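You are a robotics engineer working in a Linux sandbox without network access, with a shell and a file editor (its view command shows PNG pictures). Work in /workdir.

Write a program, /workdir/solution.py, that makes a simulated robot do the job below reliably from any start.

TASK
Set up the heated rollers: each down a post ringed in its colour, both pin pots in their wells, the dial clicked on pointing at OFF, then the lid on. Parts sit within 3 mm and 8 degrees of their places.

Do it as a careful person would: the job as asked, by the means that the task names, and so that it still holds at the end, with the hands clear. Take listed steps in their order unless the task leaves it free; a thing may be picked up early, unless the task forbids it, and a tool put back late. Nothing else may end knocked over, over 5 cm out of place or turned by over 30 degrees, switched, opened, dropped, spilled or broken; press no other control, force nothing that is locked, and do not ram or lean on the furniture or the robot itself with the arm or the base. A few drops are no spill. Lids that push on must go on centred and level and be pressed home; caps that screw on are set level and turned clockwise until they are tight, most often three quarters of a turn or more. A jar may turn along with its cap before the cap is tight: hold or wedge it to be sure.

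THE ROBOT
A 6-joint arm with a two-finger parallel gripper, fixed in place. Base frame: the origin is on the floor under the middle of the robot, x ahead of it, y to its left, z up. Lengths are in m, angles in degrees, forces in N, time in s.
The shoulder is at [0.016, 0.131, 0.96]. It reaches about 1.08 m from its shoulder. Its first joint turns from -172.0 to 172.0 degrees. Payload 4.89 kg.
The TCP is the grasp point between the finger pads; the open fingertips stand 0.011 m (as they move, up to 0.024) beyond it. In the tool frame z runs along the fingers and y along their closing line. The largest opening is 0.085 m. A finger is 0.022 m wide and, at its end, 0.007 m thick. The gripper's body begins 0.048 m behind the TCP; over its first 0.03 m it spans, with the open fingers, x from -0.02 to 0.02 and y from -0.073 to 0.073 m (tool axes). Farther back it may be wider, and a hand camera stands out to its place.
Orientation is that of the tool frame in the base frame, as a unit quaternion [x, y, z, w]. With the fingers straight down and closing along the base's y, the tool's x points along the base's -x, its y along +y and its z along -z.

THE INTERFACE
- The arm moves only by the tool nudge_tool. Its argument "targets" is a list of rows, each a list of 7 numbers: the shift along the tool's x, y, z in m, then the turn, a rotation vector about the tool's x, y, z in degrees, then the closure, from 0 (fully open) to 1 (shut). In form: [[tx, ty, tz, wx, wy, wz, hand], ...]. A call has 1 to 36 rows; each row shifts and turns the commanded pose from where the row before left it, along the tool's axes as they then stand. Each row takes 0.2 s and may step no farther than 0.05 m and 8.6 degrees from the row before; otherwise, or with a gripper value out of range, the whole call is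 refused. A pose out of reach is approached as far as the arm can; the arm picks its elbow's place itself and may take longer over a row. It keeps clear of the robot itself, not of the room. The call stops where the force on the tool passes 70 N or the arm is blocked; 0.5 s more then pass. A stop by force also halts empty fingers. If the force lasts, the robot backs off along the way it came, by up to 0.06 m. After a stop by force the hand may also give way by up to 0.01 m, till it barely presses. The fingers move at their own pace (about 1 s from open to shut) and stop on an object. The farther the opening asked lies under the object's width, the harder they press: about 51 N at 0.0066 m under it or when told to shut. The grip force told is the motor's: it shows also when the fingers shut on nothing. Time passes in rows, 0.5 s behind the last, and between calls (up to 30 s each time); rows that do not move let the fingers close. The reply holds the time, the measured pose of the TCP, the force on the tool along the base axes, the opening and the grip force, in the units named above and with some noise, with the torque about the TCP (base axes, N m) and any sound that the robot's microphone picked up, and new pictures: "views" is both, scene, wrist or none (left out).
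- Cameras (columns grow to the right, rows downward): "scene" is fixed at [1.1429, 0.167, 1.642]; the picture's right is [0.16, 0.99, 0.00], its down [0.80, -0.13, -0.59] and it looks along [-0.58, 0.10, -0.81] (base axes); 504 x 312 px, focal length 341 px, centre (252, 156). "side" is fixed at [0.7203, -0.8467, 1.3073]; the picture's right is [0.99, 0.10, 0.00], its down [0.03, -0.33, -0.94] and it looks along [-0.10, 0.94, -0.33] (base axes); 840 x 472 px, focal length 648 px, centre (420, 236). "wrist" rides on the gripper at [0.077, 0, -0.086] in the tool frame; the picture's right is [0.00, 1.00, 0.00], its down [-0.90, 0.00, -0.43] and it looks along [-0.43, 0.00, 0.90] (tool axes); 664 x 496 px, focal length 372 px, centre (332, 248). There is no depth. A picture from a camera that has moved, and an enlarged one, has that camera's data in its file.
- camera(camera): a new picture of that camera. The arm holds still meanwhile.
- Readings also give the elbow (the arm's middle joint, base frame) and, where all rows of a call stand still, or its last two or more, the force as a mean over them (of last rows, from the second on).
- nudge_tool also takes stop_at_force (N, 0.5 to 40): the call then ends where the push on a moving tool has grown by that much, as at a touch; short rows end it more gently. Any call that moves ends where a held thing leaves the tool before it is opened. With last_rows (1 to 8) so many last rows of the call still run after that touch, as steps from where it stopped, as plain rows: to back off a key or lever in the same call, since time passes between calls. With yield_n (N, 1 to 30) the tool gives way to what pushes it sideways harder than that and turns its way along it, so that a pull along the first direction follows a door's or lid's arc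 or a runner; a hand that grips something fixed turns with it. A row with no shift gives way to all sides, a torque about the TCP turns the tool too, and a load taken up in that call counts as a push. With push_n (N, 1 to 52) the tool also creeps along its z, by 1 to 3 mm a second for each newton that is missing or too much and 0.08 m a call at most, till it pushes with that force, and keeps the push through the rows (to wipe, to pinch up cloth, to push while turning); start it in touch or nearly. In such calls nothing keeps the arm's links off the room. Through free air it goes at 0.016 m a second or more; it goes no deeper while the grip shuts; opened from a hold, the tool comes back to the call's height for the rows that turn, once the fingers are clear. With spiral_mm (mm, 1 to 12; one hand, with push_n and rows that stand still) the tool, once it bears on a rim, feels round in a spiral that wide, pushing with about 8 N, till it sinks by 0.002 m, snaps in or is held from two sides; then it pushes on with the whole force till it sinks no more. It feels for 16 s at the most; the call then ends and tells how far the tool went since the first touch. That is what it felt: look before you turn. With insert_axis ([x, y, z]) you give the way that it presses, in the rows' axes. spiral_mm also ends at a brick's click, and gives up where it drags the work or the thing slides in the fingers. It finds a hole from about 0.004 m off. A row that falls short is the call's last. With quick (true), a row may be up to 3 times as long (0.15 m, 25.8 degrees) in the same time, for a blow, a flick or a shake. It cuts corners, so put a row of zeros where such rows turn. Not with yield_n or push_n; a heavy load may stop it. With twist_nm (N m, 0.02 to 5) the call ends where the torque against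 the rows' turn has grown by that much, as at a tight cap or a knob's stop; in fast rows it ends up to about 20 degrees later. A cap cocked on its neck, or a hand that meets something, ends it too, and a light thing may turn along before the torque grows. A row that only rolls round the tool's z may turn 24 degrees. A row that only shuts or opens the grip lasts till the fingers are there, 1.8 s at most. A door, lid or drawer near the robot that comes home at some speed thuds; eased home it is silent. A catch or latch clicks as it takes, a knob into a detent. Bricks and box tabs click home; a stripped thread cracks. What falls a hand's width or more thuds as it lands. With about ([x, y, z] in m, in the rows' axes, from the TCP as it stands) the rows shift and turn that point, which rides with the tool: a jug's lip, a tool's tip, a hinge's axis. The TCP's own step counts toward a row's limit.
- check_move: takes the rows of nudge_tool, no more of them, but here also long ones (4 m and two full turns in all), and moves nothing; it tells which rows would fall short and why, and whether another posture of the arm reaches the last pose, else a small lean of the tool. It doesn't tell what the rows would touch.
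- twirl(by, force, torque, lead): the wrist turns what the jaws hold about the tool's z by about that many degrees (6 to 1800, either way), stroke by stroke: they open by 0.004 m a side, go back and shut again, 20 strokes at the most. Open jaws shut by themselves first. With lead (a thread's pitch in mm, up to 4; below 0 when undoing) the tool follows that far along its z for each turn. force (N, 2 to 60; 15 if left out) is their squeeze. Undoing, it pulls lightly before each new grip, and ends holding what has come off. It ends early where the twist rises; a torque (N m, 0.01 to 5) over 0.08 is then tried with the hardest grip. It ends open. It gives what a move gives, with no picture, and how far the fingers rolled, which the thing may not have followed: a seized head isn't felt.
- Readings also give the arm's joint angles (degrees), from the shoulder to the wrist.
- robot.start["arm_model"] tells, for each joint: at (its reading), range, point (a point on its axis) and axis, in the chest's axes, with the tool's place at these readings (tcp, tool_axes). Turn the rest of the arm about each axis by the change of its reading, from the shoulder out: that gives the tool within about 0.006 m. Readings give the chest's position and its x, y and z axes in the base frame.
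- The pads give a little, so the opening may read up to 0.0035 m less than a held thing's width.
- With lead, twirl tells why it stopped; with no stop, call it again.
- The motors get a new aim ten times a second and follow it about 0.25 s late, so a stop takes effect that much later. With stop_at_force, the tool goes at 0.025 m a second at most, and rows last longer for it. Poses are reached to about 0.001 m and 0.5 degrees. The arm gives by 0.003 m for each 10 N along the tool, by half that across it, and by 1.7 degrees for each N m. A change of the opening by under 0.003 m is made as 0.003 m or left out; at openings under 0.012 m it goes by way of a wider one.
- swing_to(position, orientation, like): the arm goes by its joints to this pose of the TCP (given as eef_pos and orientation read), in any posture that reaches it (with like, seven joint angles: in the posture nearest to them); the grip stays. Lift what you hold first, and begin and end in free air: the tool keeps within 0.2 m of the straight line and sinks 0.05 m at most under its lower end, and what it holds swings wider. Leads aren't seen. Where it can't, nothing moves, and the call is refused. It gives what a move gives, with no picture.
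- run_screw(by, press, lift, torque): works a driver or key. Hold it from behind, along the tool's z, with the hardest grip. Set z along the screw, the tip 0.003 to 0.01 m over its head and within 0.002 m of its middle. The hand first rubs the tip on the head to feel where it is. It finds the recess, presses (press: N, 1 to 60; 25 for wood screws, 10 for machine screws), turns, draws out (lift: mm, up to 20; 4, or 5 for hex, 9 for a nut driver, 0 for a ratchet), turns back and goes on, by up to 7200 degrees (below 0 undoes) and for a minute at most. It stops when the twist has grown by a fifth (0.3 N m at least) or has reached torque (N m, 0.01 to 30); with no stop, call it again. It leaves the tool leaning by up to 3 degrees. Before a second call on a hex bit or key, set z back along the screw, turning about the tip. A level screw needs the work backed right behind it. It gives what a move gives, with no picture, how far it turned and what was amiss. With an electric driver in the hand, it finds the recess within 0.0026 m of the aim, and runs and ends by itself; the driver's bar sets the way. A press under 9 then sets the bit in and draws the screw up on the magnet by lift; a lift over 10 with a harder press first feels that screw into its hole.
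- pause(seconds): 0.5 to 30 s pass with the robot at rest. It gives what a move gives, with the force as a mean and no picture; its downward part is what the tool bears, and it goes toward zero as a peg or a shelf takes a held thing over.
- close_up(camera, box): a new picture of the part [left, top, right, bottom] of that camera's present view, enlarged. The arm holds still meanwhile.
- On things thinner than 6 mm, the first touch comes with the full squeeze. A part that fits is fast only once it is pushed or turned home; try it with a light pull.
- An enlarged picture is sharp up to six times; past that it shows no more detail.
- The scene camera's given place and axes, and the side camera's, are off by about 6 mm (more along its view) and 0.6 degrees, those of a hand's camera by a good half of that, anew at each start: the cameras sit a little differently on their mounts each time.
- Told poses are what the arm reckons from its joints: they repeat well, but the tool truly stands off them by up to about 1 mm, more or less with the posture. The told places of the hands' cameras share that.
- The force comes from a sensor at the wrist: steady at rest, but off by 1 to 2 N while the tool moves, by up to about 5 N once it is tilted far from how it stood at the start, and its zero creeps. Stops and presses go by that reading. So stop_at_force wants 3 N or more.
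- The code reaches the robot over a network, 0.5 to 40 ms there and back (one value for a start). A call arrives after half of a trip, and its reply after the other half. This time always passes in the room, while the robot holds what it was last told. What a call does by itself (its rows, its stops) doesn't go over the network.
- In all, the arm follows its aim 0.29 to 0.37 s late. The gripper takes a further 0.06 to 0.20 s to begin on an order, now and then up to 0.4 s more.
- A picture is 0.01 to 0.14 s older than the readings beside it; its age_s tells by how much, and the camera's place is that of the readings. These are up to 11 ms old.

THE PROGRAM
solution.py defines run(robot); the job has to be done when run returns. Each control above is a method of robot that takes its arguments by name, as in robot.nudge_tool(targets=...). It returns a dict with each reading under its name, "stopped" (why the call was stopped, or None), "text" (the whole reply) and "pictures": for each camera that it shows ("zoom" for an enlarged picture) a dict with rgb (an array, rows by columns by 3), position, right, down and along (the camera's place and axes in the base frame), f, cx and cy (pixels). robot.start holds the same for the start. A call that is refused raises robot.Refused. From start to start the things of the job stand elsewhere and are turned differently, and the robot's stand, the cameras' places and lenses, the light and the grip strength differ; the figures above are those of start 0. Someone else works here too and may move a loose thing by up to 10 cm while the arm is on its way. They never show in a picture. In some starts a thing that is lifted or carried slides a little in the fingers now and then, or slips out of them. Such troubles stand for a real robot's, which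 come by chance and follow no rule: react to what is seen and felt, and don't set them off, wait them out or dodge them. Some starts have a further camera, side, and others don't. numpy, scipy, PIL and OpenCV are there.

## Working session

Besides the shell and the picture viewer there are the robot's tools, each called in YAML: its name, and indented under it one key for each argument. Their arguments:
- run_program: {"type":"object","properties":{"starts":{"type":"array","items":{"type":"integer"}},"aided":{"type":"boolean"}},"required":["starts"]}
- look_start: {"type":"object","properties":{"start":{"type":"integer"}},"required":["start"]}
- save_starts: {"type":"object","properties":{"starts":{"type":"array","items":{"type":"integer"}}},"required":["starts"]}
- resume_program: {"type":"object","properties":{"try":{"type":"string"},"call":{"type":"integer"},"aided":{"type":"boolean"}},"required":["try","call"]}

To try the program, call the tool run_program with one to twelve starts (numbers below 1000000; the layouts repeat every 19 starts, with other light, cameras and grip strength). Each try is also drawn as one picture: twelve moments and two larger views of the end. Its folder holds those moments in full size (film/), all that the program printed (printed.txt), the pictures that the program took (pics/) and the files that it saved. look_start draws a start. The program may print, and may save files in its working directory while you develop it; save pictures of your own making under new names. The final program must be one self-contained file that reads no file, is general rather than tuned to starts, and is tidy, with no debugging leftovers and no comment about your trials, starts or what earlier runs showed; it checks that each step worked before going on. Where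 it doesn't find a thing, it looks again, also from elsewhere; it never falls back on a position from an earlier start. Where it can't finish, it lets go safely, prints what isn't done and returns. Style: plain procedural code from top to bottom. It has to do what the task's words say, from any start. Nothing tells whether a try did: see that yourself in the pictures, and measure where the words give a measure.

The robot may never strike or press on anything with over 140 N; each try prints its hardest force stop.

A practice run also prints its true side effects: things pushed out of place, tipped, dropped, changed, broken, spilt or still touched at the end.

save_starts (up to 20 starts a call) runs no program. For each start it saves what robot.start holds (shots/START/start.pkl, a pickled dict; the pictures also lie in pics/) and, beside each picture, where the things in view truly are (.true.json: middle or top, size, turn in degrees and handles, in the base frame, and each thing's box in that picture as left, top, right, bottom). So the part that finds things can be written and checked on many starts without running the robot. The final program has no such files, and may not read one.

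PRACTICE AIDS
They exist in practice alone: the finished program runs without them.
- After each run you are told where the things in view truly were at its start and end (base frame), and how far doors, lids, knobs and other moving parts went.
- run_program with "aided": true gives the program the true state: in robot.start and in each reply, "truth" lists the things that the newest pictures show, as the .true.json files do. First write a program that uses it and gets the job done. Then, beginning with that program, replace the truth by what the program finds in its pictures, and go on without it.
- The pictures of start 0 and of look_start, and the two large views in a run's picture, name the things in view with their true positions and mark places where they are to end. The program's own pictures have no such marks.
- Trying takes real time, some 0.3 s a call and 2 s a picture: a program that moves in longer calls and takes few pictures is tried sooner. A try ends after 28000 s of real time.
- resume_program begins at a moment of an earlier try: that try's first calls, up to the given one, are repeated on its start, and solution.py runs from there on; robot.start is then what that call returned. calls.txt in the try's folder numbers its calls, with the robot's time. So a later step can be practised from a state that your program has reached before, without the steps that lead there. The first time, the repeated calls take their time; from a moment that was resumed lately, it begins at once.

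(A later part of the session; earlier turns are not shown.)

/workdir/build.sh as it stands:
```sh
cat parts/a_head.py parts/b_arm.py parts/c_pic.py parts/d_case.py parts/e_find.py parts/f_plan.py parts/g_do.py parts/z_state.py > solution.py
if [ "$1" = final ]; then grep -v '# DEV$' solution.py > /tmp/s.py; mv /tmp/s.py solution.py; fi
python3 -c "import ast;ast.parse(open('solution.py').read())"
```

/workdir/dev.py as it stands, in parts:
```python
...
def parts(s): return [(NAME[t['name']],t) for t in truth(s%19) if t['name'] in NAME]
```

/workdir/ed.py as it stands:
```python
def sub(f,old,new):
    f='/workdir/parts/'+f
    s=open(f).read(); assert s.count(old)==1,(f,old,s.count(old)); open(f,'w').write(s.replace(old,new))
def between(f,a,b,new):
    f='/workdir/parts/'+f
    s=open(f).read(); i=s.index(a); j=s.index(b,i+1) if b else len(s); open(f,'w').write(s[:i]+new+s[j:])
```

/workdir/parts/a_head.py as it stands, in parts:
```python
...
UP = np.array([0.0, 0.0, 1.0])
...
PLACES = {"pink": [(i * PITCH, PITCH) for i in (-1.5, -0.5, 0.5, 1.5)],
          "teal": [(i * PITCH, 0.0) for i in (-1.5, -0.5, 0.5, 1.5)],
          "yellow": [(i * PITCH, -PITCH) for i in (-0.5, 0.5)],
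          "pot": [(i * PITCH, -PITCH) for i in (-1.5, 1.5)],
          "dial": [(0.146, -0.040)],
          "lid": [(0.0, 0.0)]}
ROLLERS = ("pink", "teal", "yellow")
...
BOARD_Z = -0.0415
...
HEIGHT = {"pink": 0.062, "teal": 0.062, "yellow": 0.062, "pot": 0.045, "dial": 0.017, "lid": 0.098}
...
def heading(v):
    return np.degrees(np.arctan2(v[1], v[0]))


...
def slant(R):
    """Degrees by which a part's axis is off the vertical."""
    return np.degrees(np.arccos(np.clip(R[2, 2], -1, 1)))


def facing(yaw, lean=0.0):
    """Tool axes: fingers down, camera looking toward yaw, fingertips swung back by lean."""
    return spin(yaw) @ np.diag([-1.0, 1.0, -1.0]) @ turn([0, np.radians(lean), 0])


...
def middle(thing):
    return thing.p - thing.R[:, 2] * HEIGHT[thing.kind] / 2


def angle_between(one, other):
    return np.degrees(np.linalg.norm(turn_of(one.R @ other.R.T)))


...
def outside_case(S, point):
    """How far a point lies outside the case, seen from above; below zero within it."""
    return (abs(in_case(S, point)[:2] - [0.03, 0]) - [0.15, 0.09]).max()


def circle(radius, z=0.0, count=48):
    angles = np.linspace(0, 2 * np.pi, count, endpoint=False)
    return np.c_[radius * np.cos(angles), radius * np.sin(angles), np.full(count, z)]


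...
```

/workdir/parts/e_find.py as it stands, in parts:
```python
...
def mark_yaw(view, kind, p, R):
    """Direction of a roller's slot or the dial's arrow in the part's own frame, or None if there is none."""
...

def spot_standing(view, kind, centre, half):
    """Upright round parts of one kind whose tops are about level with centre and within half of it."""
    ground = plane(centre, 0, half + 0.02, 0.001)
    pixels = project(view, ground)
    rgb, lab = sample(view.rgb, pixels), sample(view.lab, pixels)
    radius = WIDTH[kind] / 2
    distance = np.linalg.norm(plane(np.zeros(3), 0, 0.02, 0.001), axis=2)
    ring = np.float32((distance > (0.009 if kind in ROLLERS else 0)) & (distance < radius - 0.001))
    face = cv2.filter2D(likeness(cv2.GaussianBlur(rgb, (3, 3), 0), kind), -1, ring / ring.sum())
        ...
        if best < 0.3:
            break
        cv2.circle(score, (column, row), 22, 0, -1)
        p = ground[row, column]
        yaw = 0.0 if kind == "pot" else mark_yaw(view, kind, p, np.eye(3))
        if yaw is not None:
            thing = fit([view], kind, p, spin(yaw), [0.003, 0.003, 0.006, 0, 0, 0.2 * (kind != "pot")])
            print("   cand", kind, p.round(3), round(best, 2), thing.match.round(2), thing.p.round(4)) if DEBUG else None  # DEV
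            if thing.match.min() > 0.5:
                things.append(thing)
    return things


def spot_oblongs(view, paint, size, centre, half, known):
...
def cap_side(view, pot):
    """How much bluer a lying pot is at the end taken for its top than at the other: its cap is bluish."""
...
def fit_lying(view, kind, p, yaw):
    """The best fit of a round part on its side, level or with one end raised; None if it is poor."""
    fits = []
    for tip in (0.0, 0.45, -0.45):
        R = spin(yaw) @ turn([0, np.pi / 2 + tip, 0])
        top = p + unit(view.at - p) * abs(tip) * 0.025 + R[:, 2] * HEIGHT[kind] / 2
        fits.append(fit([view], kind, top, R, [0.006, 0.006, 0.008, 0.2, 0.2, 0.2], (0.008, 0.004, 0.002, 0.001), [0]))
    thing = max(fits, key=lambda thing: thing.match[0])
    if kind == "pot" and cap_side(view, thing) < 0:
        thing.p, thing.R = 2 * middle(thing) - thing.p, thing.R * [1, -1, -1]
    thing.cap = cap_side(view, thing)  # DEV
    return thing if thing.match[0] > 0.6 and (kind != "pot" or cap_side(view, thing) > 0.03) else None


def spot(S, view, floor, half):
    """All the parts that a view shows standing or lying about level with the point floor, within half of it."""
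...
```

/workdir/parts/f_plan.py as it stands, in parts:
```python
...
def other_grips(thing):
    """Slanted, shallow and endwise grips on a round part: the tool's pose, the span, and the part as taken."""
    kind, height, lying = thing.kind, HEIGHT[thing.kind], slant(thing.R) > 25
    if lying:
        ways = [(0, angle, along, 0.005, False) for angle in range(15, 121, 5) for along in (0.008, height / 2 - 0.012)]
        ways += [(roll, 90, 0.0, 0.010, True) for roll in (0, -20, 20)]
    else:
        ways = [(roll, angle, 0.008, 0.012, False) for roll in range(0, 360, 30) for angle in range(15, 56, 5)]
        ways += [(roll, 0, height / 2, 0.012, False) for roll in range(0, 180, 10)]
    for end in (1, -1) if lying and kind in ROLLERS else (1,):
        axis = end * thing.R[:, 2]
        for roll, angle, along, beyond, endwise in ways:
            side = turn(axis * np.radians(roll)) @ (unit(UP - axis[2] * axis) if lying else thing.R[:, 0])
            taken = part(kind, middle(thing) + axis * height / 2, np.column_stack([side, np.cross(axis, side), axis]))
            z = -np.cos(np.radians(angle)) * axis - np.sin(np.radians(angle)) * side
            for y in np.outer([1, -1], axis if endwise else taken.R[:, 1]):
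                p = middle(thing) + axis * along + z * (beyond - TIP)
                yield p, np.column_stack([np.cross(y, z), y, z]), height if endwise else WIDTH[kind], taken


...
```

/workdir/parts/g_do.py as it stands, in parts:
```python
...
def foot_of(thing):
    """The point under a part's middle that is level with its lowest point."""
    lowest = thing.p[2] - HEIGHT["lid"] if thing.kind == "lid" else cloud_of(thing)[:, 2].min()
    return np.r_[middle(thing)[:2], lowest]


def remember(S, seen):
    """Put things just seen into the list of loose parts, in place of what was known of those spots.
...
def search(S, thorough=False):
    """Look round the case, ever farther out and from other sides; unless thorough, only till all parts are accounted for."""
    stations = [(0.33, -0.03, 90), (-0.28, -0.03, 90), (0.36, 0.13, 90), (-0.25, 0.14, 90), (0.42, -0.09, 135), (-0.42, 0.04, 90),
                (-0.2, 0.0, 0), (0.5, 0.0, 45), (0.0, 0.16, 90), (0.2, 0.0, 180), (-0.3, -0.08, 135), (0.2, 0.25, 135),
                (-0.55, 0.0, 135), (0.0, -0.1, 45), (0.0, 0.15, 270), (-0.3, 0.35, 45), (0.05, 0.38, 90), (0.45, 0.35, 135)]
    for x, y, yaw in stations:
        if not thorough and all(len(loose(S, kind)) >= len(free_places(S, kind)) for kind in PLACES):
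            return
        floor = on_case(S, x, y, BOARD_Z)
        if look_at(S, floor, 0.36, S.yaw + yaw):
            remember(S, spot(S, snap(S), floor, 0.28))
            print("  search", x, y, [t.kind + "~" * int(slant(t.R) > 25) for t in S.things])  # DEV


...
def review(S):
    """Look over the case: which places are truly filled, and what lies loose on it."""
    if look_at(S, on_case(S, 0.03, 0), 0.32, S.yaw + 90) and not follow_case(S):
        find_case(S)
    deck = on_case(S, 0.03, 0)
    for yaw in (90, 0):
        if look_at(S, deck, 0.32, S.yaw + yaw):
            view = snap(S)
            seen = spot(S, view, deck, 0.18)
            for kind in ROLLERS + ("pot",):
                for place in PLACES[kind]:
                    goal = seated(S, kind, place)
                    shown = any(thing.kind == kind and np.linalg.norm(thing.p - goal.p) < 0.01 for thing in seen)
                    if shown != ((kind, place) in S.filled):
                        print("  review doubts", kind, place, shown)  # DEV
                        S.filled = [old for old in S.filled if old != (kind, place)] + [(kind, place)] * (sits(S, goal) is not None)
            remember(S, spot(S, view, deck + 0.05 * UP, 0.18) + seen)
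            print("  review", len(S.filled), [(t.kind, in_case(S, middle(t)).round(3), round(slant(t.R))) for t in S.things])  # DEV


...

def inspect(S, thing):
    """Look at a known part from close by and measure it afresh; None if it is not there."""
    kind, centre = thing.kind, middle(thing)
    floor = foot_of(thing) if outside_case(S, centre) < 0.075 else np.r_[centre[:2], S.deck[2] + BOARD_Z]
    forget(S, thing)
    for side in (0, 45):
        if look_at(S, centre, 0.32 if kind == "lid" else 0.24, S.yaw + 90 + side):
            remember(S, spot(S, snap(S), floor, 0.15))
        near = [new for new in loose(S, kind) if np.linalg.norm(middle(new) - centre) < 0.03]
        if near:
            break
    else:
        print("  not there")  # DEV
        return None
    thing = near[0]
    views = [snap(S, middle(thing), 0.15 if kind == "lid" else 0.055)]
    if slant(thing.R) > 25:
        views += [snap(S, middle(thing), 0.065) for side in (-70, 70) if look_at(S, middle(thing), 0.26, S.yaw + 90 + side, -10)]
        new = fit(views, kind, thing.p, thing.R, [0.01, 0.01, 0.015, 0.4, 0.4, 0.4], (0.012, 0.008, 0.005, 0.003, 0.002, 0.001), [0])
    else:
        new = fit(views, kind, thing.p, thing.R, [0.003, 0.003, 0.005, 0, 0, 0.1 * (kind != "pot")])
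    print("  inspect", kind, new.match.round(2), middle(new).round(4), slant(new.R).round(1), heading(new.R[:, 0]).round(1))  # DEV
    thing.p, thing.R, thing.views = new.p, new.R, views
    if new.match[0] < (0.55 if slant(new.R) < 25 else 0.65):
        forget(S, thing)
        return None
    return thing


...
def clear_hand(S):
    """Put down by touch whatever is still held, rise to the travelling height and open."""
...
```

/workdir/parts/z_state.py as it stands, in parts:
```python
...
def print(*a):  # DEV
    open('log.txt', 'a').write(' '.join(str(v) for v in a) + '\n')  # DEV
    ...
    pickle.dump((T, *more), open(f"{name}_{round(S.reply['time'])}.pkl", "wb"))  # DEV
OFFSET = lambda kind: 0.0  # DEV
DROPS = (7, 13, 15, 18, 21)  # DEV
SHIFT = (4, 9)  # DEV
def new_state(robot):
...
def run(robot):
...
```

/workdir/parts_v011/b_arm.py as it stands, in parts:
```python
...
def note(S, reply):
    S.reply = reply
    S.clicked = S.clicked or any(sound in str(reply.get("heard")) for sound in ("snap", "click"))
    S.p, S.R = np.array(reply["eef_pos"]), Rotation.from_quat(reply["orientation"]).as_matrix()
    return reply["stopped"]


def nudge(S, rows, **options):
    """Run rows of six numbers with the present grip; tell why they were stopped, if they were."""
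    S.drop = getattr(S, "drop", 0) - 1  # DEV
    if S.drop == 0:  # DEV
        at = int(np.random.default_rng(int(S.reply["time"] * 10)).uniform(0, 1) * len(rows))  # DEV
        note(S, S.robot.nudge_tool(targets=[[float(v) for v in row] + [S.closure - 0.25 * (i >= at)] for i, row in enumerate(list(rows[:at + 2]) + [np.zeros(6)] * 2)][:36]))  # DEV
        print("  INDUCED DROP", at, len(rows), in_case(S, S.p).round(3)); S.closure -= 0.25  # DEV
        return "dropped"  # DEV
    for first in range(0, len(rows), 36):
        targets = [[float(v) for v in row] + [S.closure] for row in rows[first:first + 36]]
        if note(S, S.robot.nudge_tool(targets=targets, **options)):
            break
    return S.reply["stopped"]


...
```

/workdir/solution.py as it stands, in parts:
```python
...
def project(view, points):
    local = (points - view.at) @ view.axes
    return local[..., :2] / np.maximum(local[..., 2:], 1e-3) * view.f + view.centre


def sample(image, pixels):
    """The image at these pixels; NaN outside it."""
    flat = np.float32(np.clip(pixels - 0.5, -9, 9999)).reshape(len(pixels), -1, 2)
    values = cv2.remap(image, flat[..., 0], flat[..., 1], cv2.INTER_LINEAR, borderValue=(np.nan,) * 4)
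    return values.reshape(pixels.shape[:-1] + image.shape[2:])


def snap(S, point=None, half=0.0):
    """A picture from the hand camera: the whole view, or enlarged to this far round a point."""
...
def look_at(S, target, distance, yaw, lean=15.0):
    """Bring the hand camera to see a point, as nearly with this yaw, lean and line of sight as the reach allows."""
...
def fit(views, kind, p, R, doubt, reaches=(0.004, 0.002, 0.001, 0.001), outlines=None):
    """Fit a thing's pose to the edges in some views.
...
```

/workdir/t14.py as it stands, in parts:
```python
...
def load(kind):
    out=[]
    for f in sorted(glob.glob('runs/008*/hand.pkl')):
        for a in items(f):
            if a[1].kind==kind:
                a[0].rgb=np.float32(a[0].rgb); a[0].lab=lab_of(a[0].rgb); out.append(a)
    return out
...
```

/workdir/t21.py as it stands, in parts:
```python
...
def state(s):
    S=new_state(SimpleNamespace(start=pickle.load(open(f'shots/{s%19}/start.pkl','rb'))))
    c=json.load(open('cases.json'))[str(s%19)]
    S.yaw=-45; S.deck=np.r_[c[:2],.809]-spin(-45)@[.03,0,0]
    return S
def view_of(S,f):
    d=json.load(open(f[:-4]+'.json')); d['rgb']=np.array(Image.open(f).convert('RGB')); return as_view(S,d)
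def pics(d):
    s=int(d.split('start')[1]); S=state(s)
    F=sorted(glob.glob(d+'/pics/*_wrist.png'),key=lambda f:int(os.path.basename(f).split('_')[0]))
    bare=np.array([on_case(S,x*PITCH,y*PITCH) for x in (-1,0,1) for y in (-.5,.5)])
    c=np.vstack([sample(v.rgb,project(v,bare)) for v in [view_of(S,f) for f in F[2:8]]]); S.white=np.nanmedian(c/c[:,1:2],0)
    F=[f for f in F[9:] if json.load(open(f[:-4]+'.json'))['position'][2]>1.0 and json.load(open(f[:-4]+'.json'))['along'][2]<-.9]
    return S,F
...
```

View /tmp/m.png

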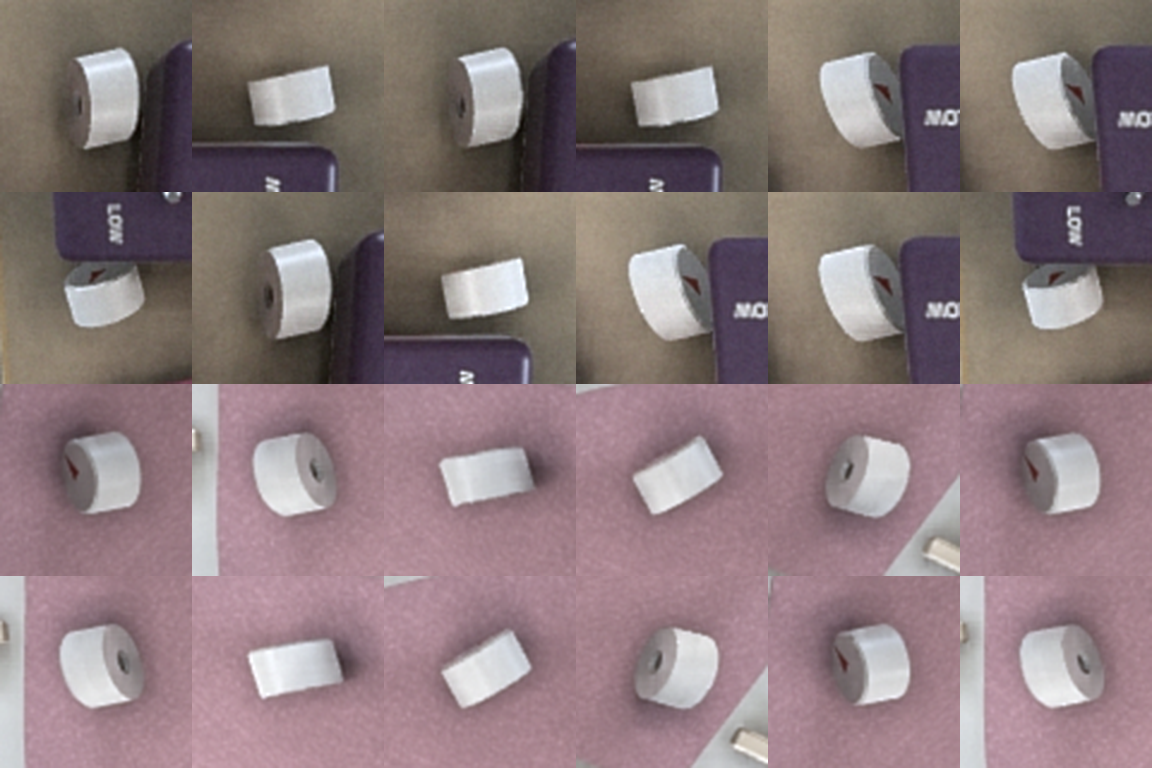

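```bash
cd /workdir && cp -r parts parts_v015 && python3 - <<'E'
from ed import *
sub('a_head.py','''def angle_between(''','''def flip(thing):
    """Take the other end of a part for its top."""
    thing.p, thing.R = 2 * middle(thing) - thing.p, thing.R * [1, -1, -1]


def angle_between(''')
sub('e_find.py','''        thing.p, thing.R = 2 * middle(thing) - thing.p, thing.R * [1, -1, -1]
''','''        flip(thing)
''')
sub('e_find.py','''    for kind in ROLLERS + ("pot",):
        level''','''    for kind in ROLLERS + ("pot",) + ("dial",) * ("dial" in S.carried):
        level''')
sub('e_find.py','''            if thing.match.min() > 0.5:
                things.append(thing)
''','''            if thing.match.min() > 0.5:
                things.append(thing)
        elif kind == "dial" and shows_socket(view, p):
            things.append(fit([view], kind, p - HEIGHT[kind] * UP, facing(0), [0.003, 0.003, 0.006, 0, 0, 0], outlines=[0]))
''')
sub('e_find.py','''def spot_standing(''','''def shows_socket(view, p):
    """Whether the level face at p has a small dark hole in its middle, as the dial's underside has."""
    hole, face = (sample(view.lab, project(view, p + circle(radius)))[:, 0] for radius in (0.0015, 0.009))
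    return np.median(hole) < 0.75 * face.min()


def spot_standing(''')
sub('f_plan.py','''    kind, height, lying = thing.kind, HEIGHT[thing.kind], slant(thing.R) > 25
    if lying:
        ways = [(0, angle, along, 0.005, False) for angle in range(15, 121, 5) for along in (0.008, height / 2 - 0.012)]
        ways += [(roll, 90, 0.0, 0.010, True) for roll in (0, -20, 20)]
    else:
''','''    kind, height, lying = thing.kind, HEIGHT[thing.kind], 25 < slant(thing.R) < 155
    if lying:
        ways = [(0, angle, along, 0.005, False) for angle in range(15, 121, 5) for along in (0.008, max(height / 2 - 0.012, 0.005))]
        ways += [(roll, 90, 0.0, 0.010, True) for roll in (0, -20, 20)]
    elif slant(thing.R) > 90:
        ways = [(roll, angle, -0.005, 0.005, False) for roll in range(0, 360, 30) for angle in range(125, 146, 5)]
    else:
''')
sub('g_do.py','''            remember(S, spot(S, snap(S), floor, 0.28))
''','''            view = snap(S)
            for level in (floor + HEIGHT["pink"] * UP, floor) if thorough else (floor,):
                remember(S, spot(S, view, level, 0.28))
''')
sub('g_do.py','''    floor = foot_of(thing) if outside_case(S, centre) < 0.075 else np.r_[centre[:2], S.deck[2] + BOARD_Z]
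''','''    floor = foot_of(thing)
    if outside_case(S, centre) > 0.075 and floor[2] < S.deck[2]:
        floor[2] = S.deck[2] + BOARD_Z
''')
sub('g_do.py','''    if new.match[0] < (0.55 if slant(new.R) < 25 else 0.65):
''','''    lying = 25 < slant(new.R) < 155
    if new.match[0] < (0.65 if lying else 0.55) or (lying and kind == "dial" and not find_arrow(S, thing)):
''')
sub('g_do.py','''def inspect(S, thing):''','''def find_arrow(S, dial):
    """Look at the ends of a lying dial and take the one with the arrow for its top.  Tells whether there is one."""
    for _ in range(2):
        if look_at(S, dial.p, 0.24, heading(-dial.R[:, 2]), -15):
            if mark_yaw(snap(S, dial.p, 0.04), "dial", dial.p, dial.R) is not None:
                print("  arrow seen", dial.R[:, 2].round(2))  # DEV
                if FLIP: FLIP.pop(); flip(dial)  # DEV
                return True
        flip(dial)
    return False


def inspect(S, thing):''')
sub('z_state.py','OFFSET = lambda','FLIP = []  # DEV\nDROP_AT = []  # DEV\nOFFSET = lambda')
sub('b_arm.py','''.uniform(0, 1) * len(rows))  # DEV
''','''.uniform(0, 1) * len(rows))  # DEV
        if DROP_AT: at = int(DROP_AT.pop(0) * len(rows))  # DEV
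''')
sub('z_state.py','DROPS = (7, 13, 15, 18, 21)','DROPS = ()')
sub('z_state.py','SHIFT = (4, 9)','SHIFT = ()')
E
cat > mkresume.py <<'E'
# usage: mkresume.py 015_start35 "kinds not filled" "extra python"   -> solution.py that goes on from a resumed moment
from t21 import *
import base64,sys,subprocess
d='runs/'+sys.argv[1]; S,F=pics(d); s=int(d.split('start')[1])
line=[l for l in open(d+'/log.txt') if l.startswith('calib')]
nums=lambda l:[np.array([float(v) for v in g.split()]) for g in re.findall(r'\[(.*?)\]',l)]
_,m0,m1,_=nums(line[0]); deck=nums(line[-1])[3]; yaw=float(line[-1].split()[-1])
w=json.load(open(d+'/pics/000_wrist.json'))
if not os.path.exists(f'shots/{s}/start.pkl'): sys.exit(f'save_starts {s} first')
st=pickle.load(open(f'shots/{s}/start.pkl','rb')); st['pictures']={'wrist':st['pictures']['wrist']}; st['pictures']['wrist']['rgb']=np.zeros((496,664,3),np.uint8)
open_kinds=sys.argv[2].split()
T=state(s); T.deck,T.yaw=deck,yaw
spots=[np.r_[t['centre'][:2],deck[2]+BOARD_Z] for k,t in parts(s) if k not in open_kinds+['lid'] and t['tilt']<5]
attrs=dict(deck=deck,yaw=yaw,mount=np.r_[m0/1000,np.radians(m1)],white=S.white,safe_z=deck[2]+.16,spots=spots,carried=set(PLACES)-{'lid'},
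  filled=[(k,p) for k in PLACES for p in PLACES[k] if k not in open_kinds])
import zlib
blob=base64.b64encode(zlib.compress(pickle.dumps((st,attrs)))).decode()
subprocess.run(['bash','build.sh'])
open('solution.py','a').write(f'''
{sys.argv[3] if len(sys.argv)>3 else ''}
_new_state, _find_case = new_state, find_case
def new_state(robot):
    import pickle, zlib, base64
    global find_case
    st, attrs = pickle.loads(zlib.decompress(base64.b64decode("{blob}")))
    class Proxy:
        start = st
        def __getattr__(self, name): return getattr(robot, name)
    S = _new_state(Proxy()); vars(S).update(attrs); S.closure = 0.0; note(S, robot.pause(seconds=0.5))
    def once(S):
        global find_case
        find_case = _find_case
        clear_hand(S); review(S)
        return True
    find_case = once
    return S
''')
E
bash build.sh; cat > t35.py <<'E'
from t21 import *
for d,p,lo in (('runs/015_start35',[0.641, 0.206, 0.783],690),('runs/015_start21',[0.676, 0.391, 0.776],560)):
    S,F=pics(d); S.carried={'dial'}; S.filled=[(k,q) for k in PLACES for q in PLACES[k] if k not in('dial','lid')]; n=0
    for f in F:
        if int(os.path.basename(f).split('_')[0])<lo or n>=22: continue
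        v=view_of(S,f); u=project(v,np.array(p)).astype(int); n+=1
        vis=40<u[0]<620 and 40<u[1]<450 and not (u[1]>300 and abs(u[0]-332)>100)
        floor=v.at+v.axes[:,2]*(.7675-v.at[2])/v.axes[2,2]
        S.things=[]; remember(S,spot(S,v,floor,.28))
        T=[(round(np.linalg.norm(middle(t)-p)*1000),round(slant(t.R)),round(float(t.match[0]),2)) for t in S.things if t.kind=='dial']
        if vis or T: print(d[-2:],os.path.basename(f),vis,T)
E
python3 t35.py; grep -n "camera" runs/015_start35/calls.txt | wc -l; grep -n "^dial" runs/015_start{35,21}/log.txt;  grep -n "^lid" runs/015_start30/log.txt
```

```text
35 696_wrist.png True [(3, 86, 0.81)]
35 711_wrist.png False [(690, 44, 0.72)]
35 713_wrist.png True [(2, 89, 0.97)]
35 715_wrist.png False [(422, 59, 0.61), (440, 80, 0.62)]
35 717_wrist.png False [(1065, 90, 0.69)]
35 723_wrist.png False [(643, 56, 0.7)]
35 729_wrist.png True [(2, 86, 0.84)]
21 560_wrist.png False [(280, 0, 1.0)]
21 588_wrist.png False [(6, 91, 0.78)]
21 592_wrist.png True []
21 600_wrist.png True [(5, 92, 1.0)]
21 605_wrist.png True [(5, 93, 0.97)]
21 607_wrist.png True [(5, 88, 0.98), (129, 96, 0.64)]
21 609_wrist.png False [(1044, 93, 0.62)]
21 611_wrist.png False [(95, 60, 0.7)]
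21 613_wrist.png True [(3, 92, 1.0)]
21 615_wrist.png False [(449, 73, 0.69)]
21 617_wrist.png False [(176, 117, 0.64)]
21 619_wrist.png False [(4, 99, 0.72), (175, 94, 0.67)]
21 621_wrist.png False [(6, 91, 0.83)]
241
runs/015_start35/log.txt:270:dial [0.685 0.108 0.778] 1167
runs/015_start21/log.txt:212:dial [0.576 0.131 0.778] 804
257:lid [0.315 0.68  0.812] 899
```

save_starts:
  starts: [21,30,35]

```text
shots/21: start.pkl, pics/000_scene.true.json, pics/000_wrist.true.json, pics/000_side.true.json
shots/30: start.pkl, pics/000_scene.true.json, pics/000_wrist.true.json, pics/000_side.true.json
shots/35: start.pkl, pics/000_scene.true.json, pics/000_wrist.true.json, pics/000_side.true.json
```

```bash
cd /workdir && python3 - <<'E'
from ed import *
between('e_find.py','        elif kind == "dial" and shows_socket','    return things','''        elif kind == "dial" and shows_socket(view, p):
            thing = fit([view], kind, p - HEIGHT[kind] * UP, facing(0), [0.003, 0.003, 0.006, 0, 0, 0], outlines=[0])
            if thing.match[0] > 0.78:
                things.append(thing)
''')
sub('e_find.py','''    return thing if thing.match[0] > 0.6 and (kind != "pot" or cap_side(view, thing) > 0.03) else None
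''','''    good = thing.match[0] > (0.78 if kind == "dial" else 0.6) and (kind != "pot" or cap_side(view, thing) > 0.03)
    return thing if good else None
''')
E
bash build.sh; cat > t36.py <<'E'
from t21 import *
def job(d):
    S,F=pics(d); out=[]
    for f in F[::2]:
        v=view_of(S,f); floor=v.at+v.axes[:,2]*(.7675-v.at[2])/v.axes[2,2]
        out+=[(d[-2:],os.path.basename(f),t.p.round(3),t.match) for t in spot_standing(v,'dial',floor+.017*UP,.28) if slant(t.R)>90]
    return out
if __name__=='__main__':
    with Pool(2) as p: print(sum(p.map(job,sorted(glob.glob('runs/015_*')),1),[]))
E
time python3 t36.py; awk '$2>1160 && $2<1230' runs/015_start35/calls.txt | cut -c1-40 | tr '\n' ';'; echo; awk '$2>800 && $2<850' runs/015_start21/calls.txt | cut -c1-40 | tr '\n' ';'; echo; awk '$2>892 && $2<905' runs/015_start30/calls.txt | cut -c1-40 | tr '\n' ';'
```

```text
[]
605 1160.9 s nudge_tool;606 1163.5 s nudge_tool;607 1164.5 s nudge_tool;608 1165.3 s nudge_tool;609 1166.7 s nudge_tool;610 1166.8 s close_up;611 1169.8 s nudge_tool;612 1169.8 s camera;613 1170.4 s close_up;614 1172.0 s nudge_tool;615 1179.2 s nudge_tool;616 1179.3 s close_up;617 1180.3 s nudge_tool;618 1182.1 s nudge_tool;619 1184.0 s nudge_tool;620 1185.0 s nudge_tool;621 1185.0 s close_up;622 1186.3 s nudge_tool;623 1191.7 s nudge_tool;624 1192.9 s nudge_tool;625 1194.3 s nudge_tool;626 1196.8 s nudge_tool;627 1196.8 s camera;628 1197.9 s nudge_tool;629 1197.9 s camera;630 1199.0 s close_up;631 1199.0 s close_up;632 1203.6 s nudge_tool;633 1203.7 s camera;634 1204.7 s close_up;635 1204.8 s close_up;636 1208.6 s nudge_tool;637 1208.6 s close_up;638 1208.7 s close_up;639 1212.4 s nudge_tool;640 1212.4 s camera;641 1217.9 s nudge_tool;642 1217.9 s camera;643 1223.4 s nudge_tool;644 1223.4 s camera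;
502 800.2 s nudge_tool;503 801.3 s nudge_tool;504 802.2 s nudge_tool;505 803.7 s nudge_tool;506 803.7 s close_up;507 806.8 s nudge_tool;508 806.8 s camera;509 807.6 s close_up;510 808.9 s nudge_tool;511 812.4 s nudge_tool;512 812.4 s close_up;513 813.5 s nudge_tool;514 815.4 s nudge_tool;515 817.4 s nudge_tool;516 818.5 s nudge_tool;517 818.5 s close_up;518 819.9 s nudge_tool;519 823.2 s nudge_tool;520 824.5 s nudge_tool;521 826.0 s nudge_tool;522 827.7 s nudge_tool;523 827.7 s camera;524 828.8 s nudge_tool;525 828.8 s camera;526 829.8 s close_up;527 829.9 s close_up;528 829.9 s close_up;529 830.0 s close_up;530 834.6 s nudge_tool;531 834.6 s camera;532 835.6 s close_up;533 835.6 s close_up;534 840.3 s nudge_tool;535 840.3 s camera;536 845.7 s nudge_tool;537 845.7 s camera;
580 894.1 s nudge_tool;581 894.1 s camera;582 895.1 s close_up;583 895.1 s close_up;584 899.0 s nudge_tool;585 899.0 s close_up;586 902.5 s nudge_tool;587 902.5 s camera;588 903.4 s close_up;589 904.4 s nudge_tool;
real	0m50.085s
user	1m34.862s
sys	0m2.313s
```

```bash
cd /workdir; python3 mkresume.py 015_start21 "dial lid" "FLIP.append(1)" && python3 -c "import solution"
```

```text
(no output)
```

resume_program:
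  try: "015_start21"
  call: 521

```text
start 21: the program ran to its end; ended at 1230 s after 201 calls; force stops 0; side effects: none; picture: runs/017_start21/film.png
truly, at the start (base frame, m): large roller middle [0.565, 0.214, 0.799], turned -80.0 degrees; large roller middle [0.625, 0.18, 0.799], turned -85.0 degrees; large roller middle [0.801, 0.238, 0.778], turned 131.0 degrees; large roller middle [0.3, 0.554, 0.799], turned 106.0 degrees; medium roller middle [0.34, 0.592, 0.799], turned 135.0 degrees; medium roller middle [0.271, 0.609, 0.799], turned 137.0 degrees; medium roller middle [0.625, 0.279, 0.799], turned -60.0 degrees; medium roller middle [0.675, 0.23, 0.799], turned 40.0 degrees; small roller middle [0.181, 0.471, 0.799], turned -10.0 degrees; small roller middle [0.721, 0.147, 0.799], turned -27.0 degrees; pin pot middle [0.221, 0.439, 0.79], turned -117.0 degrees; pin pot middle [0.592, 0.063, 0.79], turned -62.0 degrees; roller lid middle [0.119, 0.681, 0.817], turned 130.0 degrees; heat dial middle [0.576, 0.131, 0.776], turned -95.0 degrees; roller case middle [0.433, 0.377, 0.811], turned -45.0 degrees; craft board middle [0.399, 0.4, 0.764], turned -45.0 degrees
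truly, at the end (base frame, m): large roller middle [0.395, 0.49, 0.84], turned -45.0 degrees; large roller middle [0.431, 0.453, 0.84], turned -45.0 degrees; large roller middle [0.504, 0.38, 0.84], turned -45.0 degrees; large roller middle [0.468, 0.417, 0.84], turned 135.0 degrees; medium roller middle [0.357, 0.454, 0.84], turned 135.0 degrees; medium roller middle [0.468, 0.343, 0.84], turned 135.0 degrees; medium roller middle [0.431, 0.38, 0.84], turned -46.0 degrees; medium roller middle [0.394, 0.417, 0.84], turned 135.0 degrees; small roller middle [0.357, 0.379, 0.84], turned -45.0 degrees; small roller middle [0.394, 0.342, 0.84], turned -46.0 degrees; pin pot middle [0.43, 0.306, 0.831], turned -175.0 degrees; pin pot middle [0.321, 0.417, 0.831], turned -47.0 degrees; roller lid middle [0.412, 0.398, 0.851], turned -45.0 degrees; heat dial middle [0.487, 0.266, 0.811], turned -45.0 degrees; roller case middle [0.434, 0.376, 0.811], turned -45.0 degrees; craft board middle [0.4, 0.399, 0.764], turned -45.0 degrees
truly, parts that move: face brush head turns from 0 (shut) to 360 (open) degrees: 0 at the start, 0 to 0 on the way, 0 at the end; mask pump slides from 0 (shut) to 11 (open) mm: -0 at the start, -0 to -0 on the way, -0 at the end; glass cleaner trigger turns from 0 (shut) to 22 (open) degrees: -0 at the start, -0 to -0 on the way, -0 at the end; palette lid turns from 0 (shut) to 115 (open) degrees: -0 at the start, -0 to -0 on the way, -0 at the end; right bench drawer slides from 0 (shut) to 280 (open) mm: 0 at the start, 0 to 0 on the way, 0 at the end; face brush button slides from 0 (shut) to 2 (open) mm: -0 at the start, -0 to -0 on the way, -0 at the end
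[] 1230
```

```bash
cd /workdir && grep -v "sits .* None \[0\.[4-9]\|doubts" runs/017_start21/log.txt | cut -c1-150 | head -70
```

```text
  case [0.4 1.  1.  1.  0.9 0.9 0.5 0.6 0.7 0.5 1. ] [ 0.1 -0.2  0. ] 0.0
  review 12 []
  sits teal 90 [1.   0.69] [-0.4  0.5  0.2] [ 0.   0.  -0.3]
  review 12 []
  search 0.33 -0.03 []
  search -0.28 -0.03 ['lid']
  search 0.36 0.13 ['lid']
  search -0.25 0.14 ['lid']
  search 0.42 -0.09 ['lid']
  search -0.42 0.04 ['lid']
  search -0.2 0.0 ['lid']
  search 0.5 0.0 ['lid']
  search 0.0 0.16 ['lid', 'dial~']
dial [0.674 0.392 0.779] 901
  inspect dial [0.98] [0.6752 0.3911 0.7763] 91.5 -88.6
  arrow seen [ 0.82 -0.57  0.03]
  rescue True 0.03 0.014 [ 0.59  0.11 -0.8 ] [-0.79 -0.15 -0.6 ] [ 0.305 -0.003 -0.024]
  still [0.89]
  grip 0.0288 28.2 [-1.7, 0.4, 0.4]
  hand [0.69] [ 1.6 -0.1 18.9] [-0.3 -0.6 -0. ] 0.0288
  hand [0.8] [ 0.1 -0.9 -0. ] [ 0.  -0.6 -0. ]
  down 0.9 True [-1.4, 1.4, 1.1] None
dial [0.625 0.18  0.777] 964
  inspect dial [0.99] [0.625  0.1808 0.7774] 179.2 179.3
  rescue False 0.03 0.014 [-0.62 -0.17 -0.76] [-0.74 -0.18  0.65] [ 0.297 -0.005 -0.026]
  still [0.97]
  grip 0.0293 28.5 [-0.2, 0.1, 0.6]
  hand [0.83] [-8.  -0.  29.2] [ 0.2 -0.2  0.1] 0.0293
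  hand [0.78] [-1.4 -0.   0.3] [-0.   0.4  0. ]
  down -1.4 True [-0.3, 0.6, 0.8] None
dial [0.625 0.18  0.783] 1019
  inspect dial [0.99] [0.6251 0.1829 0.7834] 89.6 64.2
  arrow seen [-0.87  0.5   0.01]
  rescue True 0.03 0.014 [ 0.62  0.17 -0.77] [0.74 0.2  0.64] [ 0.305 -0.003 -0.024]
  still [0.11]
dial [0.625 0.183 0.783] 1050
  not there
dial [0.667 0.147 0.786] 1059
  inspect dial [0.96] [0.6677 0.1468 0.7835] 90.1 -133.8
  arrow seen [-0.7   0.72 -0.  ]
  rescue True 0.03 0.014 [ 0.5  -0.01 -0.86] [-0.86  0.01 -0.5 ] [ 0.305 -0.003 -0.024]
  still [1.]
  grip 0.0295 29.3 [-1.7, 0.2, 0.6]
  hand [0.73] [ 1.  -0.3 18.8] [-0.1 -0.3 -0.2] 0.0295
  hand [0.75] [ 0.7 -0.4  0.1] [ 0.  -0.3 -0. ]
  down 0.1 True [-0.6, 2.4, 1.4] None
dial [0.625 0.18  0.777] 1108
  inspect dial [0.95 1.  ] [0.6253 0.1807 0.7778] 0.0 -174.0
  above [0.98 1.  ] [1. 1.] [0.6253 0.1805 0.777 ] -174.0
  grip 0.03 33.4 [-1.0, 0.2, 0.5]
  hand [0.78 1.  ] [ 0.1  0.6 10.7] [-0.   0.   0.3] 0.03
  case [0.5 0.  0.  0.  0.9 0.  0.  0.  1.  0.  1. ] [-0.  -0.3  0. ] 0.3
  hand [0.73 1.  ] [-0.5 -1.2 -0.4] [ 0.1  0.4 -0.4]
  down 8.2 True [-0.4, 0.1, -0.3] None
  hand [0.83 1.  ] [-0.5 -1.  -0.6] [ 0.1  0.1 -0.3]
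  push 10 {'spiral_mm': 3} [0.4881 0.2662 0.8326] [-1.0, 0.1, 0.6] None stopped in row 12: it sank and bears again, or is held from two sides; the com
  after spiral [ 1.7 -0.7  2.1] [-0.8, 0.2, 0.7]
  touch dial [ 0.2 -0.1  1.8] False
  push 20 {} [0.4868 0.2665 0.8436] [-5.5, -1.2, 21.0] snap heard: snap
  pressed [0.4 0.1 1.4] True
  case [0.4 0.8 1.  0.9 1.  0.6 0.5 0.7 1.  0.5 1. ] [0.6 0.  0. ] 0.07
  review 13 [('lid', array([-0.407, -0.01 ,  0.005]), 0)]
  sits pink 90 [1.   0.73] [ 0.6 -0.1 -0.1] [ 0.   0.  -0.2]
  review 13 [('lid', array([-0.407, -0.01 ,  0.005]), 0)]
lid [0.117 0.68  0.814] 1185
  inspect lid [0.92 0.95] [0.1196 0.6811 0.8161] 0.0 129.8
  above [0.9  0.84] [0.88 0.68] [0.1195 0.6811 0.8163] 129.8
  grip 0.0139 39.3 [-1.3, -0.3, 0.5]
  hand [0.72 0.51] [-0.5  0.4  8.1] [ 0.   0.2 -0. ] 0.0139
  case [0.5 0.8 1.  1.  1.  0.8 1.  0.  0.  0.2 1. ] [ 0.3 -0.   0. ] -0.04
```

```bash
cd /workdir; python3 mkresume.py 015_start30 "lid" "DROPS=(1,2,3); DROP_AT.extend([.45,.62,.9])" && python3 -c "import solution"
```

```text
Traceback (most recent call last):
  File "/workdir/mkresume.py", line 4, in <module>
    d='runs/'+sys.argv[1]; S,F=pics(d); s=int(d.split('start')[1])
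                               ~~~~^^^
  File "/workdir/t21.py", line 15, in pics
    s=int(d.split('start')[1]); S=state(s)
                                  ~~~~~^^^
  File "/workdir/t21.py", line 8, in state
    S=new_state(SimpleNamespace(start=pickle.load(open(f'shots/{s%19}/start.pkl','rb'))))
  File "/workdir/solution.py", line 1201, in new_state
    S = _new_state(Proxy()); vars(S).update(attrs); S.closure = 0.0; note(S, robot.pause(seconds=0.5))
                                                                             ^^^^^^^^^^^
AttributeError: 'types.SimpleNamespace' object has no attribute 'pause'
```

resume_program:
  try: "015_start30"
  call: 585

```text
start 30: the program ran to its end; ended at 2749 s after 942 calls; force stops 0; side effects: none; picture: runs/018_start30/film.png
truly, at the start (base frame, m): large roller middle [0.788, 0.23, 0.799], turned -20.0 degrees; large roller middle [0.838, 0.18, 0.799], turned -85.0 degrees; large roller middle [0.939, 0.135, 0.799], turned -119.0 degrees; large roller middle [0.5, 0.517, 0.799], turned -35.0 degrees; medium roller middle [0.55, 0.567, 0.799], turned -110.0 degrees; medium roller middle [0.47, 0.593, 0.799], turned 68.0 degrees; medium roller middle [0.857, 0.275, 0.799], turned -10.0 degrees; medium roller middle [0.887, 0.23, 0.799], turned 40.0 degrees; small roller middle [0.375, 0.512, 0.799], turned 58.0 degrees; small roller middle [0.885, 0.11, 0.799], turned 164.0 degrees; pin pot middle [0.443, 0.481, 0.79], turned -151.0 degrees; pin pot middle [0.846, 0.064, 0.79], turned -135.0 degrees; roller lid middle [0.316, 0.68, 0.817], turned -52.0 degrees; heat dial middle [0.782, 0.156, 0.776], turned 34.0 degrees; craft board middle [0.612, 0.4, 0.764], turned -45.0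 degrees; roller case middle [0.645, 0.377, 0.811], turned -45.0 degrees
truly, at the end (base frame, m): large roller middle [0.717, 0.379, 0.84], turned -46.0 degrees; large roller middle [0.642, 0.454, 0.84], turned -45.0 degrees; large roller middle [0.679, 0.415, 0.84], turned -45.0 degrees; large roller middle [0.606, 0.49, 0.84], turned -45.0 degrees; medium roller middle [0.606, 0.415, 0.84], turned -44.0 degrees; medium roller middle [0.569, 0.453, 0.84], turned 135.0 degrees; medium roller middle [0.642, 0.379, 0.84], turned 135.0 degrees; medium roller middle [0.678, 0.343, 0.84], turned 135.0 degrees; small roller middle [0.569, 0.379, 0.84], turned -45.0 degrees; small roller middle [0.605, 0.342, 0.84], turned 135.0 degrees; pin pot middle [0.642, 0.305, 0.831], turned 48.0 degrees; pin pot middle [0.532, 0.417, 0.831], turned -135.0 degrees; roller lid middle [0.316, 0.68, 0.817], turned -52.0 degrees; heat dial middle [0.699, 0.266, 0.811], turned -46.0 degrees
truly, parts that move: face brush head turns from 0 (shut) to 360 (open) degrees: 0 at the start, 0 to 0 on the way, 0 at the end; left bench drawer slides from 0 (shut) to 280 (open) mm: 0 at the start, 0 to 0 on the way, 0 at the end; palette lid turns from 0 (shut) to 115 (open) degrees: -0 at the start, -0 to -0 on the way, -0 at the end; right bench drawer slides from 0 (shut) to 280 (open) mm: 0 at the start, 0 to 0 on the way, 0 at the end; mask pump slides from 0 (shut) to 11 (open) mm: -0 at the start, -0 to -0 on the way, -0 at the end; face brush button slides from 0 (shut) to 2 (open) mm: -0 at the start, -0 to -0 on the way, -0 at the end
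['4 x pink', '4 x teal', '2 x yellow', '2 x pot', '1 x dial', '1 x lid'] 2749
```

```bash
cd /workdir; head -8 runs/018_start30/log.txt | cut -c1-170; grep -c calib runs/018_start30/log.txt; grep calib runs/018_start30/log.txt | head -3 | cut -c1-170; sed -i '2i import subprocess; subprocess.run(["bash","build.sh"])' mkresume.py && python3 mkresume.py 015_start30 "lid" "DROPS=(1,2,3); DROP_AT.extend([.45,.62,.9])" && python3 -c "import solution; print(solution.DROPS, solution.DROP_AT, solution.FLIP)"
```

```text
  case [0.1 0.  0.  0.  0.  0.  0.5 0.2 0.  0.  0.2] [-1.1  0.6  0. ] -0.33
calib 8 [0.09 0.17 0.08 0.27 0.05 0.15 0.22 0.26 0.23 0.21 0.2 ] [0. 0. 0.] [0. 0. 0.] [0.6305 0.3972 0.8098] -45.29
calib 8 [0.09 0.14 0.1  0.27 0.05 0.17 0.2  0.21 0.23 0.21 0.19] [0. 0. 0.] [0. 0. 0.] [0.6309 0.397  0.8098] -45.25
calib 8 [0.13 0.07 0.07 0.23 0.03 0.14 0.19 0.19 0.22 0.21 0.2 ] [0. 0. 0.] [0. 0. 0.] [0.6308 0.397  0.8098] -45.15
calib 8 [0.14 0.13 0.12 0.22 0.07 0.12 0.18 0.17 0.16 0.2  0.21] [0. 0. 0.] [0. 0. 0.] [0.6308 0.397  0.8098] -45.14
calib 8 [0.11 0.1  0.11 0.24 0.04 0.15 0.17 0.2  0.2  0.18 0.17] [0. 0. 0.] [0. 0. 0.] [0.6308 0.3973 0.8098] -45.16
calib 8 [0.14 0.11 0.11 0.23 0.1  0.14 0.13 0.19 0.16 0.18 0.19] [0. 0. 0.] [0. 0. 0.] [0.6305 0.3972 0.8098] -44.98
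calib 8 [0.12 0.16 0.1  0.19 0.04 0.22 0.21 0.25 0.2  0.26 0.19] [0. 0. 0.] [0. 0. 0.] [0.6309 0.3969 0.8098] -45.34
21
calib 8 [0.09 0.17 0.08 0.27 0.05 0.15 0.22 0.26 0.23 0.21 0.2 ] [0. 0. 0.] [0. 0. 0.] [0.6305 0.3972 0.8098] -45.29
calib 8 [0.09 0.14 0.1  0.27 0.05 0.17 0.2  0.21 0.23 0.21 0.19] [0. 0. 0.] [0. 0. 0.] [0.6309 0.397  0.8098] -45.25
calib 8 [0.13 0.07 0.07 0.23 0.03 0.14 0.19 0.19 0.22 0.21 0.2 ] [0. 0. 0.] [0. 0. 0.] [0.6308 0.397  0.8098] -45.15
(1, 2, 3) [0.45, 0.62, 0.9] []
```

resume_program:
  try: "015_start30"
  call: 585

```text
start 30: the program ran to its end; ended at 1601 s after 299 calls; force stops 0; side effects: none; picture: runs/019_start30/film.png
truly, at the start (base frame, m): large roller middle [0.788, 0.23, 0.799], turned -20.0 degrees; large roller middle [0.838, 0.18, 0.799], turned -85.0 degrees; large roller middle [0.939, 0.135, 0.799], turned -119.0 degrees; large roller middle [0.5, 0.517, 0.799], turned -35.0 degrees; medium roller middle [0.55, 0.567, 0.799], turned -110.0 degrees; medium roller middle [0.47, 0.593, 0.799], turned 68.0 degrees; medium roller middle [0.857, 0.275, 0.799], turned -10.0 degrees; medium roller middle [0.887, 0.23, 0.799], turned 40.0 degrees; small roller middle [0.375, 0.512, 0.799], turned 58.0 degrees; small roller middle [0.885, 0.11, 0.799], turned 164.0 degrees; pin pot middle [0.443, 0.481, 0.79], turned -151.0 degrees; pin pot middle [0.846, 0.064, 0.79], turned -135.0 degrees; roller lid middle [0.316, 0.68, 0.817], turned -52.0 degrees; heat dial middle [0.782, 0.156, 0.776], turned 34.0 degrees; craft board middle [0.612, 0.4, 0.764], turned -45.0 degrees; roller case middle [0.645, 0.377, 0.811], turned -45.0 degrees
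truly, at the end (base frame, m): large roller middle [0.717, 0.379, 0.84], turned -46.0 degrees; large roller middle [0.643, 0.453, 0.84], turned -45.0 degrees; large roller middle [0.679, 0.415, 0.84], turned -45.0 degrees; large roller middle [0.606, 0.49, 0.84], turned -45.0 degrees; medium roller middle [0.606, 0.415, 0.84], turned -44.0 degrees; medium roller middle [0.569, 0.453, 0.84], turned 135.0 degrees; medium roller middle [0.642, 0.379, 0.84], turned 135.0 degrees; medium roller middle [0.678, 0.342, 0.84], turned 135.0 degrees; small roller middle [0.57, 0.379, 0.84], turned -45.0 degrees; small roller middle [0.606, 0.342, 0.84], turned 135.0 degrees; pin pot middle [0.642, 0.305, 0.831], turned 48.0 degrees; pin pot middle [0.532, 0.417, 0.831], turned -135.0 degrees; roller lid middle [0.529, 0.433, 0.863], turned -175.0 degrees; heat dial middle [0.699, 0.266, 0.811], turned -46.0 degrees; mask pump middle [1.118, 0.418, 0.907], slid to -0.0 (shut 0.0, open 0.011); face brush head middle [0.993, 0.449, 0.874], turned to 0.0 degrees (shut 0.0, open 360.0)
truly, parts that move: face brush head turns from 0 (shut) to 360 (open) degrees: 0 at the start, 0 to 0 on the way, 0 at the end; palette lid turns from 0 (shut) to 115 (open) degrees: -0 at the start, -0 to -0 on the way, -0 at the end; glass cleaner trigger turns from 0 (shut) to 22 (open) degrees: -0 at the start, -0 to -0 on the way, -0 at the end; jewellery bath lid turns from 0 (shut) to 100 (open) degrees: -0 at the start, -0 to -0 on the way, -0 at the end; mask pump slides from 0 (shut) to 11 (open) mm: -0 at the start, -0 to -0 on the way, -0 at the end
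['1 x lid'] 1601
```

```bash
cd /workdir && grep -v "sits .* None \[0\.[4-9]\|doubts\|search" runs/019_start30/log.txt | cut -c1-150 | head -50; ls runs/019_start30/pics | grep wrist.png | tr '\n' ' ' | cut -c1-900
```

```text
  case [0.6 1.  0.7 1.  0.4 1.  0.8 0.8 0.5 0.9 1. ] [0.4 0.2 0. ] 0.04
  review 13 []
  review 13 []
  case [0.6 1.  0.4 1.  0.3 1.  0.6 0.7 0.6 0.9 0.9] [ 0.3 -0.1  0. ] 0.03
  review 13 [('lid', array([-0.419, -0.02 ,  0.003]), 0)]
  sits teal 90 [1. 1.] [ 0.1 -0.3  0.4] [0.  0.  0.3]
  review 13 [('lid', array([-0.419, -0.02 ,  0.003]), 0)]
lid [0.315 0.681 0.812] 941
  inspect lid [0.95 0.94] [0.3165 0.6781 0.8153] 0.0 128.0
  above [0.91 0.85] [0.88 0.75] [0.3165 0.6782 0.8155] 128.0
  grip 0.014 30.4 [-0.9, -1.6, 0.2]
  hand [0.7  0.75] [-0.5 -0.1  7.1] [-0. -0.  0.] 0.014
  INDUCED DROP 13 30 [-0.233 -0.011  0.189]
  STOPPED None [0.452 0.554 0.998] thud
  TAKE STOCK
  case [0.6 1.  0.7 1.  0.3 1.  0.8 0.7 0.7 0.8 1. ] [-0.   0.3  0. ] 0.03
  review 13 []
  sits teal 90 [1. 1.] [ 0.1 -0.2  0.3] [0.  0.  0.4]
  review 13 []
lid [0.454 0.553 0.812] 989
  inspect lid [0.95 0.89] [0.4526 0.5529 0.8154] 0.0 56.5
  above [0.88 0.73] [0.94 0.58] [0.4527 0.5529 0.8156] 56.5
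  grip 0.014 30.9 [-1.2, -1.0, 0.2]
  hand [0.84 0.56] [-1.  -0.3  8.6] [-0.  0.  0.] 0.014
  INDUCED DROP 12 20 [-0.078 -0.003  0.192]
  STOPPED None [0.567 0.449 1.   ] None
  TAKE STOCK
  case [0.6 1.  0.5 1.  0.3 1.  0.9 0.9 0.7 0.2 0.9] [ 0.3 -0.1  0. ] -0.0
  sits teal 90 [1.   0.98] [ 0.3 -0.4  0.2] [0.  0.  0.4]
  sits teal None [0.38 0.92] [ 0.1 -0.2 -0.3] [0.  0.  0.1]
  sits teal 90 [1.   0.69] [ 0.1 -0.   0.1] [0.  0.  0.7]
  review 13 []
  sits teal None [0.3  0.96] [ 0.1  0.2 -0.9] [ 0.   0.  -0.5]
  sits teal 90 [1. 1.] [ 0.1 -0.4  0.4] [0.  0.  0.3]
  sits teal 90 [1.   0.78] [0.  0.1 0.3] [0.  0.  0.6]
  review 13 []
  case [0.6 1.  0.5 1.  0.3 0.9 0.8 0.9 0.7 0.3 0.9] [ 0.2 -0.1  0. ] 0.06
  sits teal 90 [1. 1.] [ 0.  -0.1  0.3] [0.  0.  0.3]
  sits teal None [0.36 0.92] [-0.  -0.2 -0.3] [0.  0.  0.2]
  sits teal 90 [1.   0.72] [0.2 0.  0.2] [0.  0.  0.3]
  review 13 []
  sits teal None [0.31 0.96] [ 0.2  0.3 -0.6] [0.  0.  0.2]
  sits teal 90 [1.   0.98] [ 0.3 -0.3  0.2] [0.  0.  0.3]
  sits teal 90 [1.   0.75] [ 0.3 -0.1  0.3] [0.  0.  0.6]
  review 13 []
  case [0.6 1.  0.5 1.  0.3 0.9 0.8 0.9 0.6 0.2 0.9] [-0.2 -0.2  0. ] 0.03
  sits teal 90 [1. 1.] [-0.2 -0.5  0.2] [0.  0.  0.3]
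  sits teal None [0.39 0.92] [-0.2 -0.4 -0.4] [0.  0.  0.1]
  sits teal 90 [1.   0.77] [0.  0.  0.3] [0.  0.  0.4]
  review 13 []
646_wrist.png 648_wrist.png 650_wrist.png 654_wrist.png 656_wrist.png 658_wrist.png 660_wrist.png 662_wrist.png 668_wrist.png 673_wrist.png 678_wrist.png 684_wrist.png 686_wrist.png 688_wrist.png 694_wrist.png 696_wrist.png 698_wrist.png 702_wrist.png 708_wrist.png 714_wrist.png 716_wrist.png 728_wrist.png 741_wrist.png 743_wrist.png 745_wrist.png 748_wrist.png 750_wrist.png 752_wrist.png 754_wrist.png 756_wrist.png 758_wrist.png 760_wrist.png 762_wrist.png 764_wrist.png 766_wrist.png 769_wrist.png 771_wrist.png 773_wrist.png 775_wrist.png 777_wrist.png 779_wrist.png 781_wrist.png 783_wrist.png 785_wrist.png 787_wrist.png 790_wrist.png 792_wrist.png 794_wrist.png 796_wrist.png 798_wrist.png 800_wrist.png 802_wrist.png 804_wrist.png 806_wrist.png 808_wrist.png 810_wrist.png 813_wrist.png 815_wrist.png 819_wrist.png 821_wrist.png 833_wrist.png 845_wrist.png 847_wrist.png 849_wrist.png 851_
```

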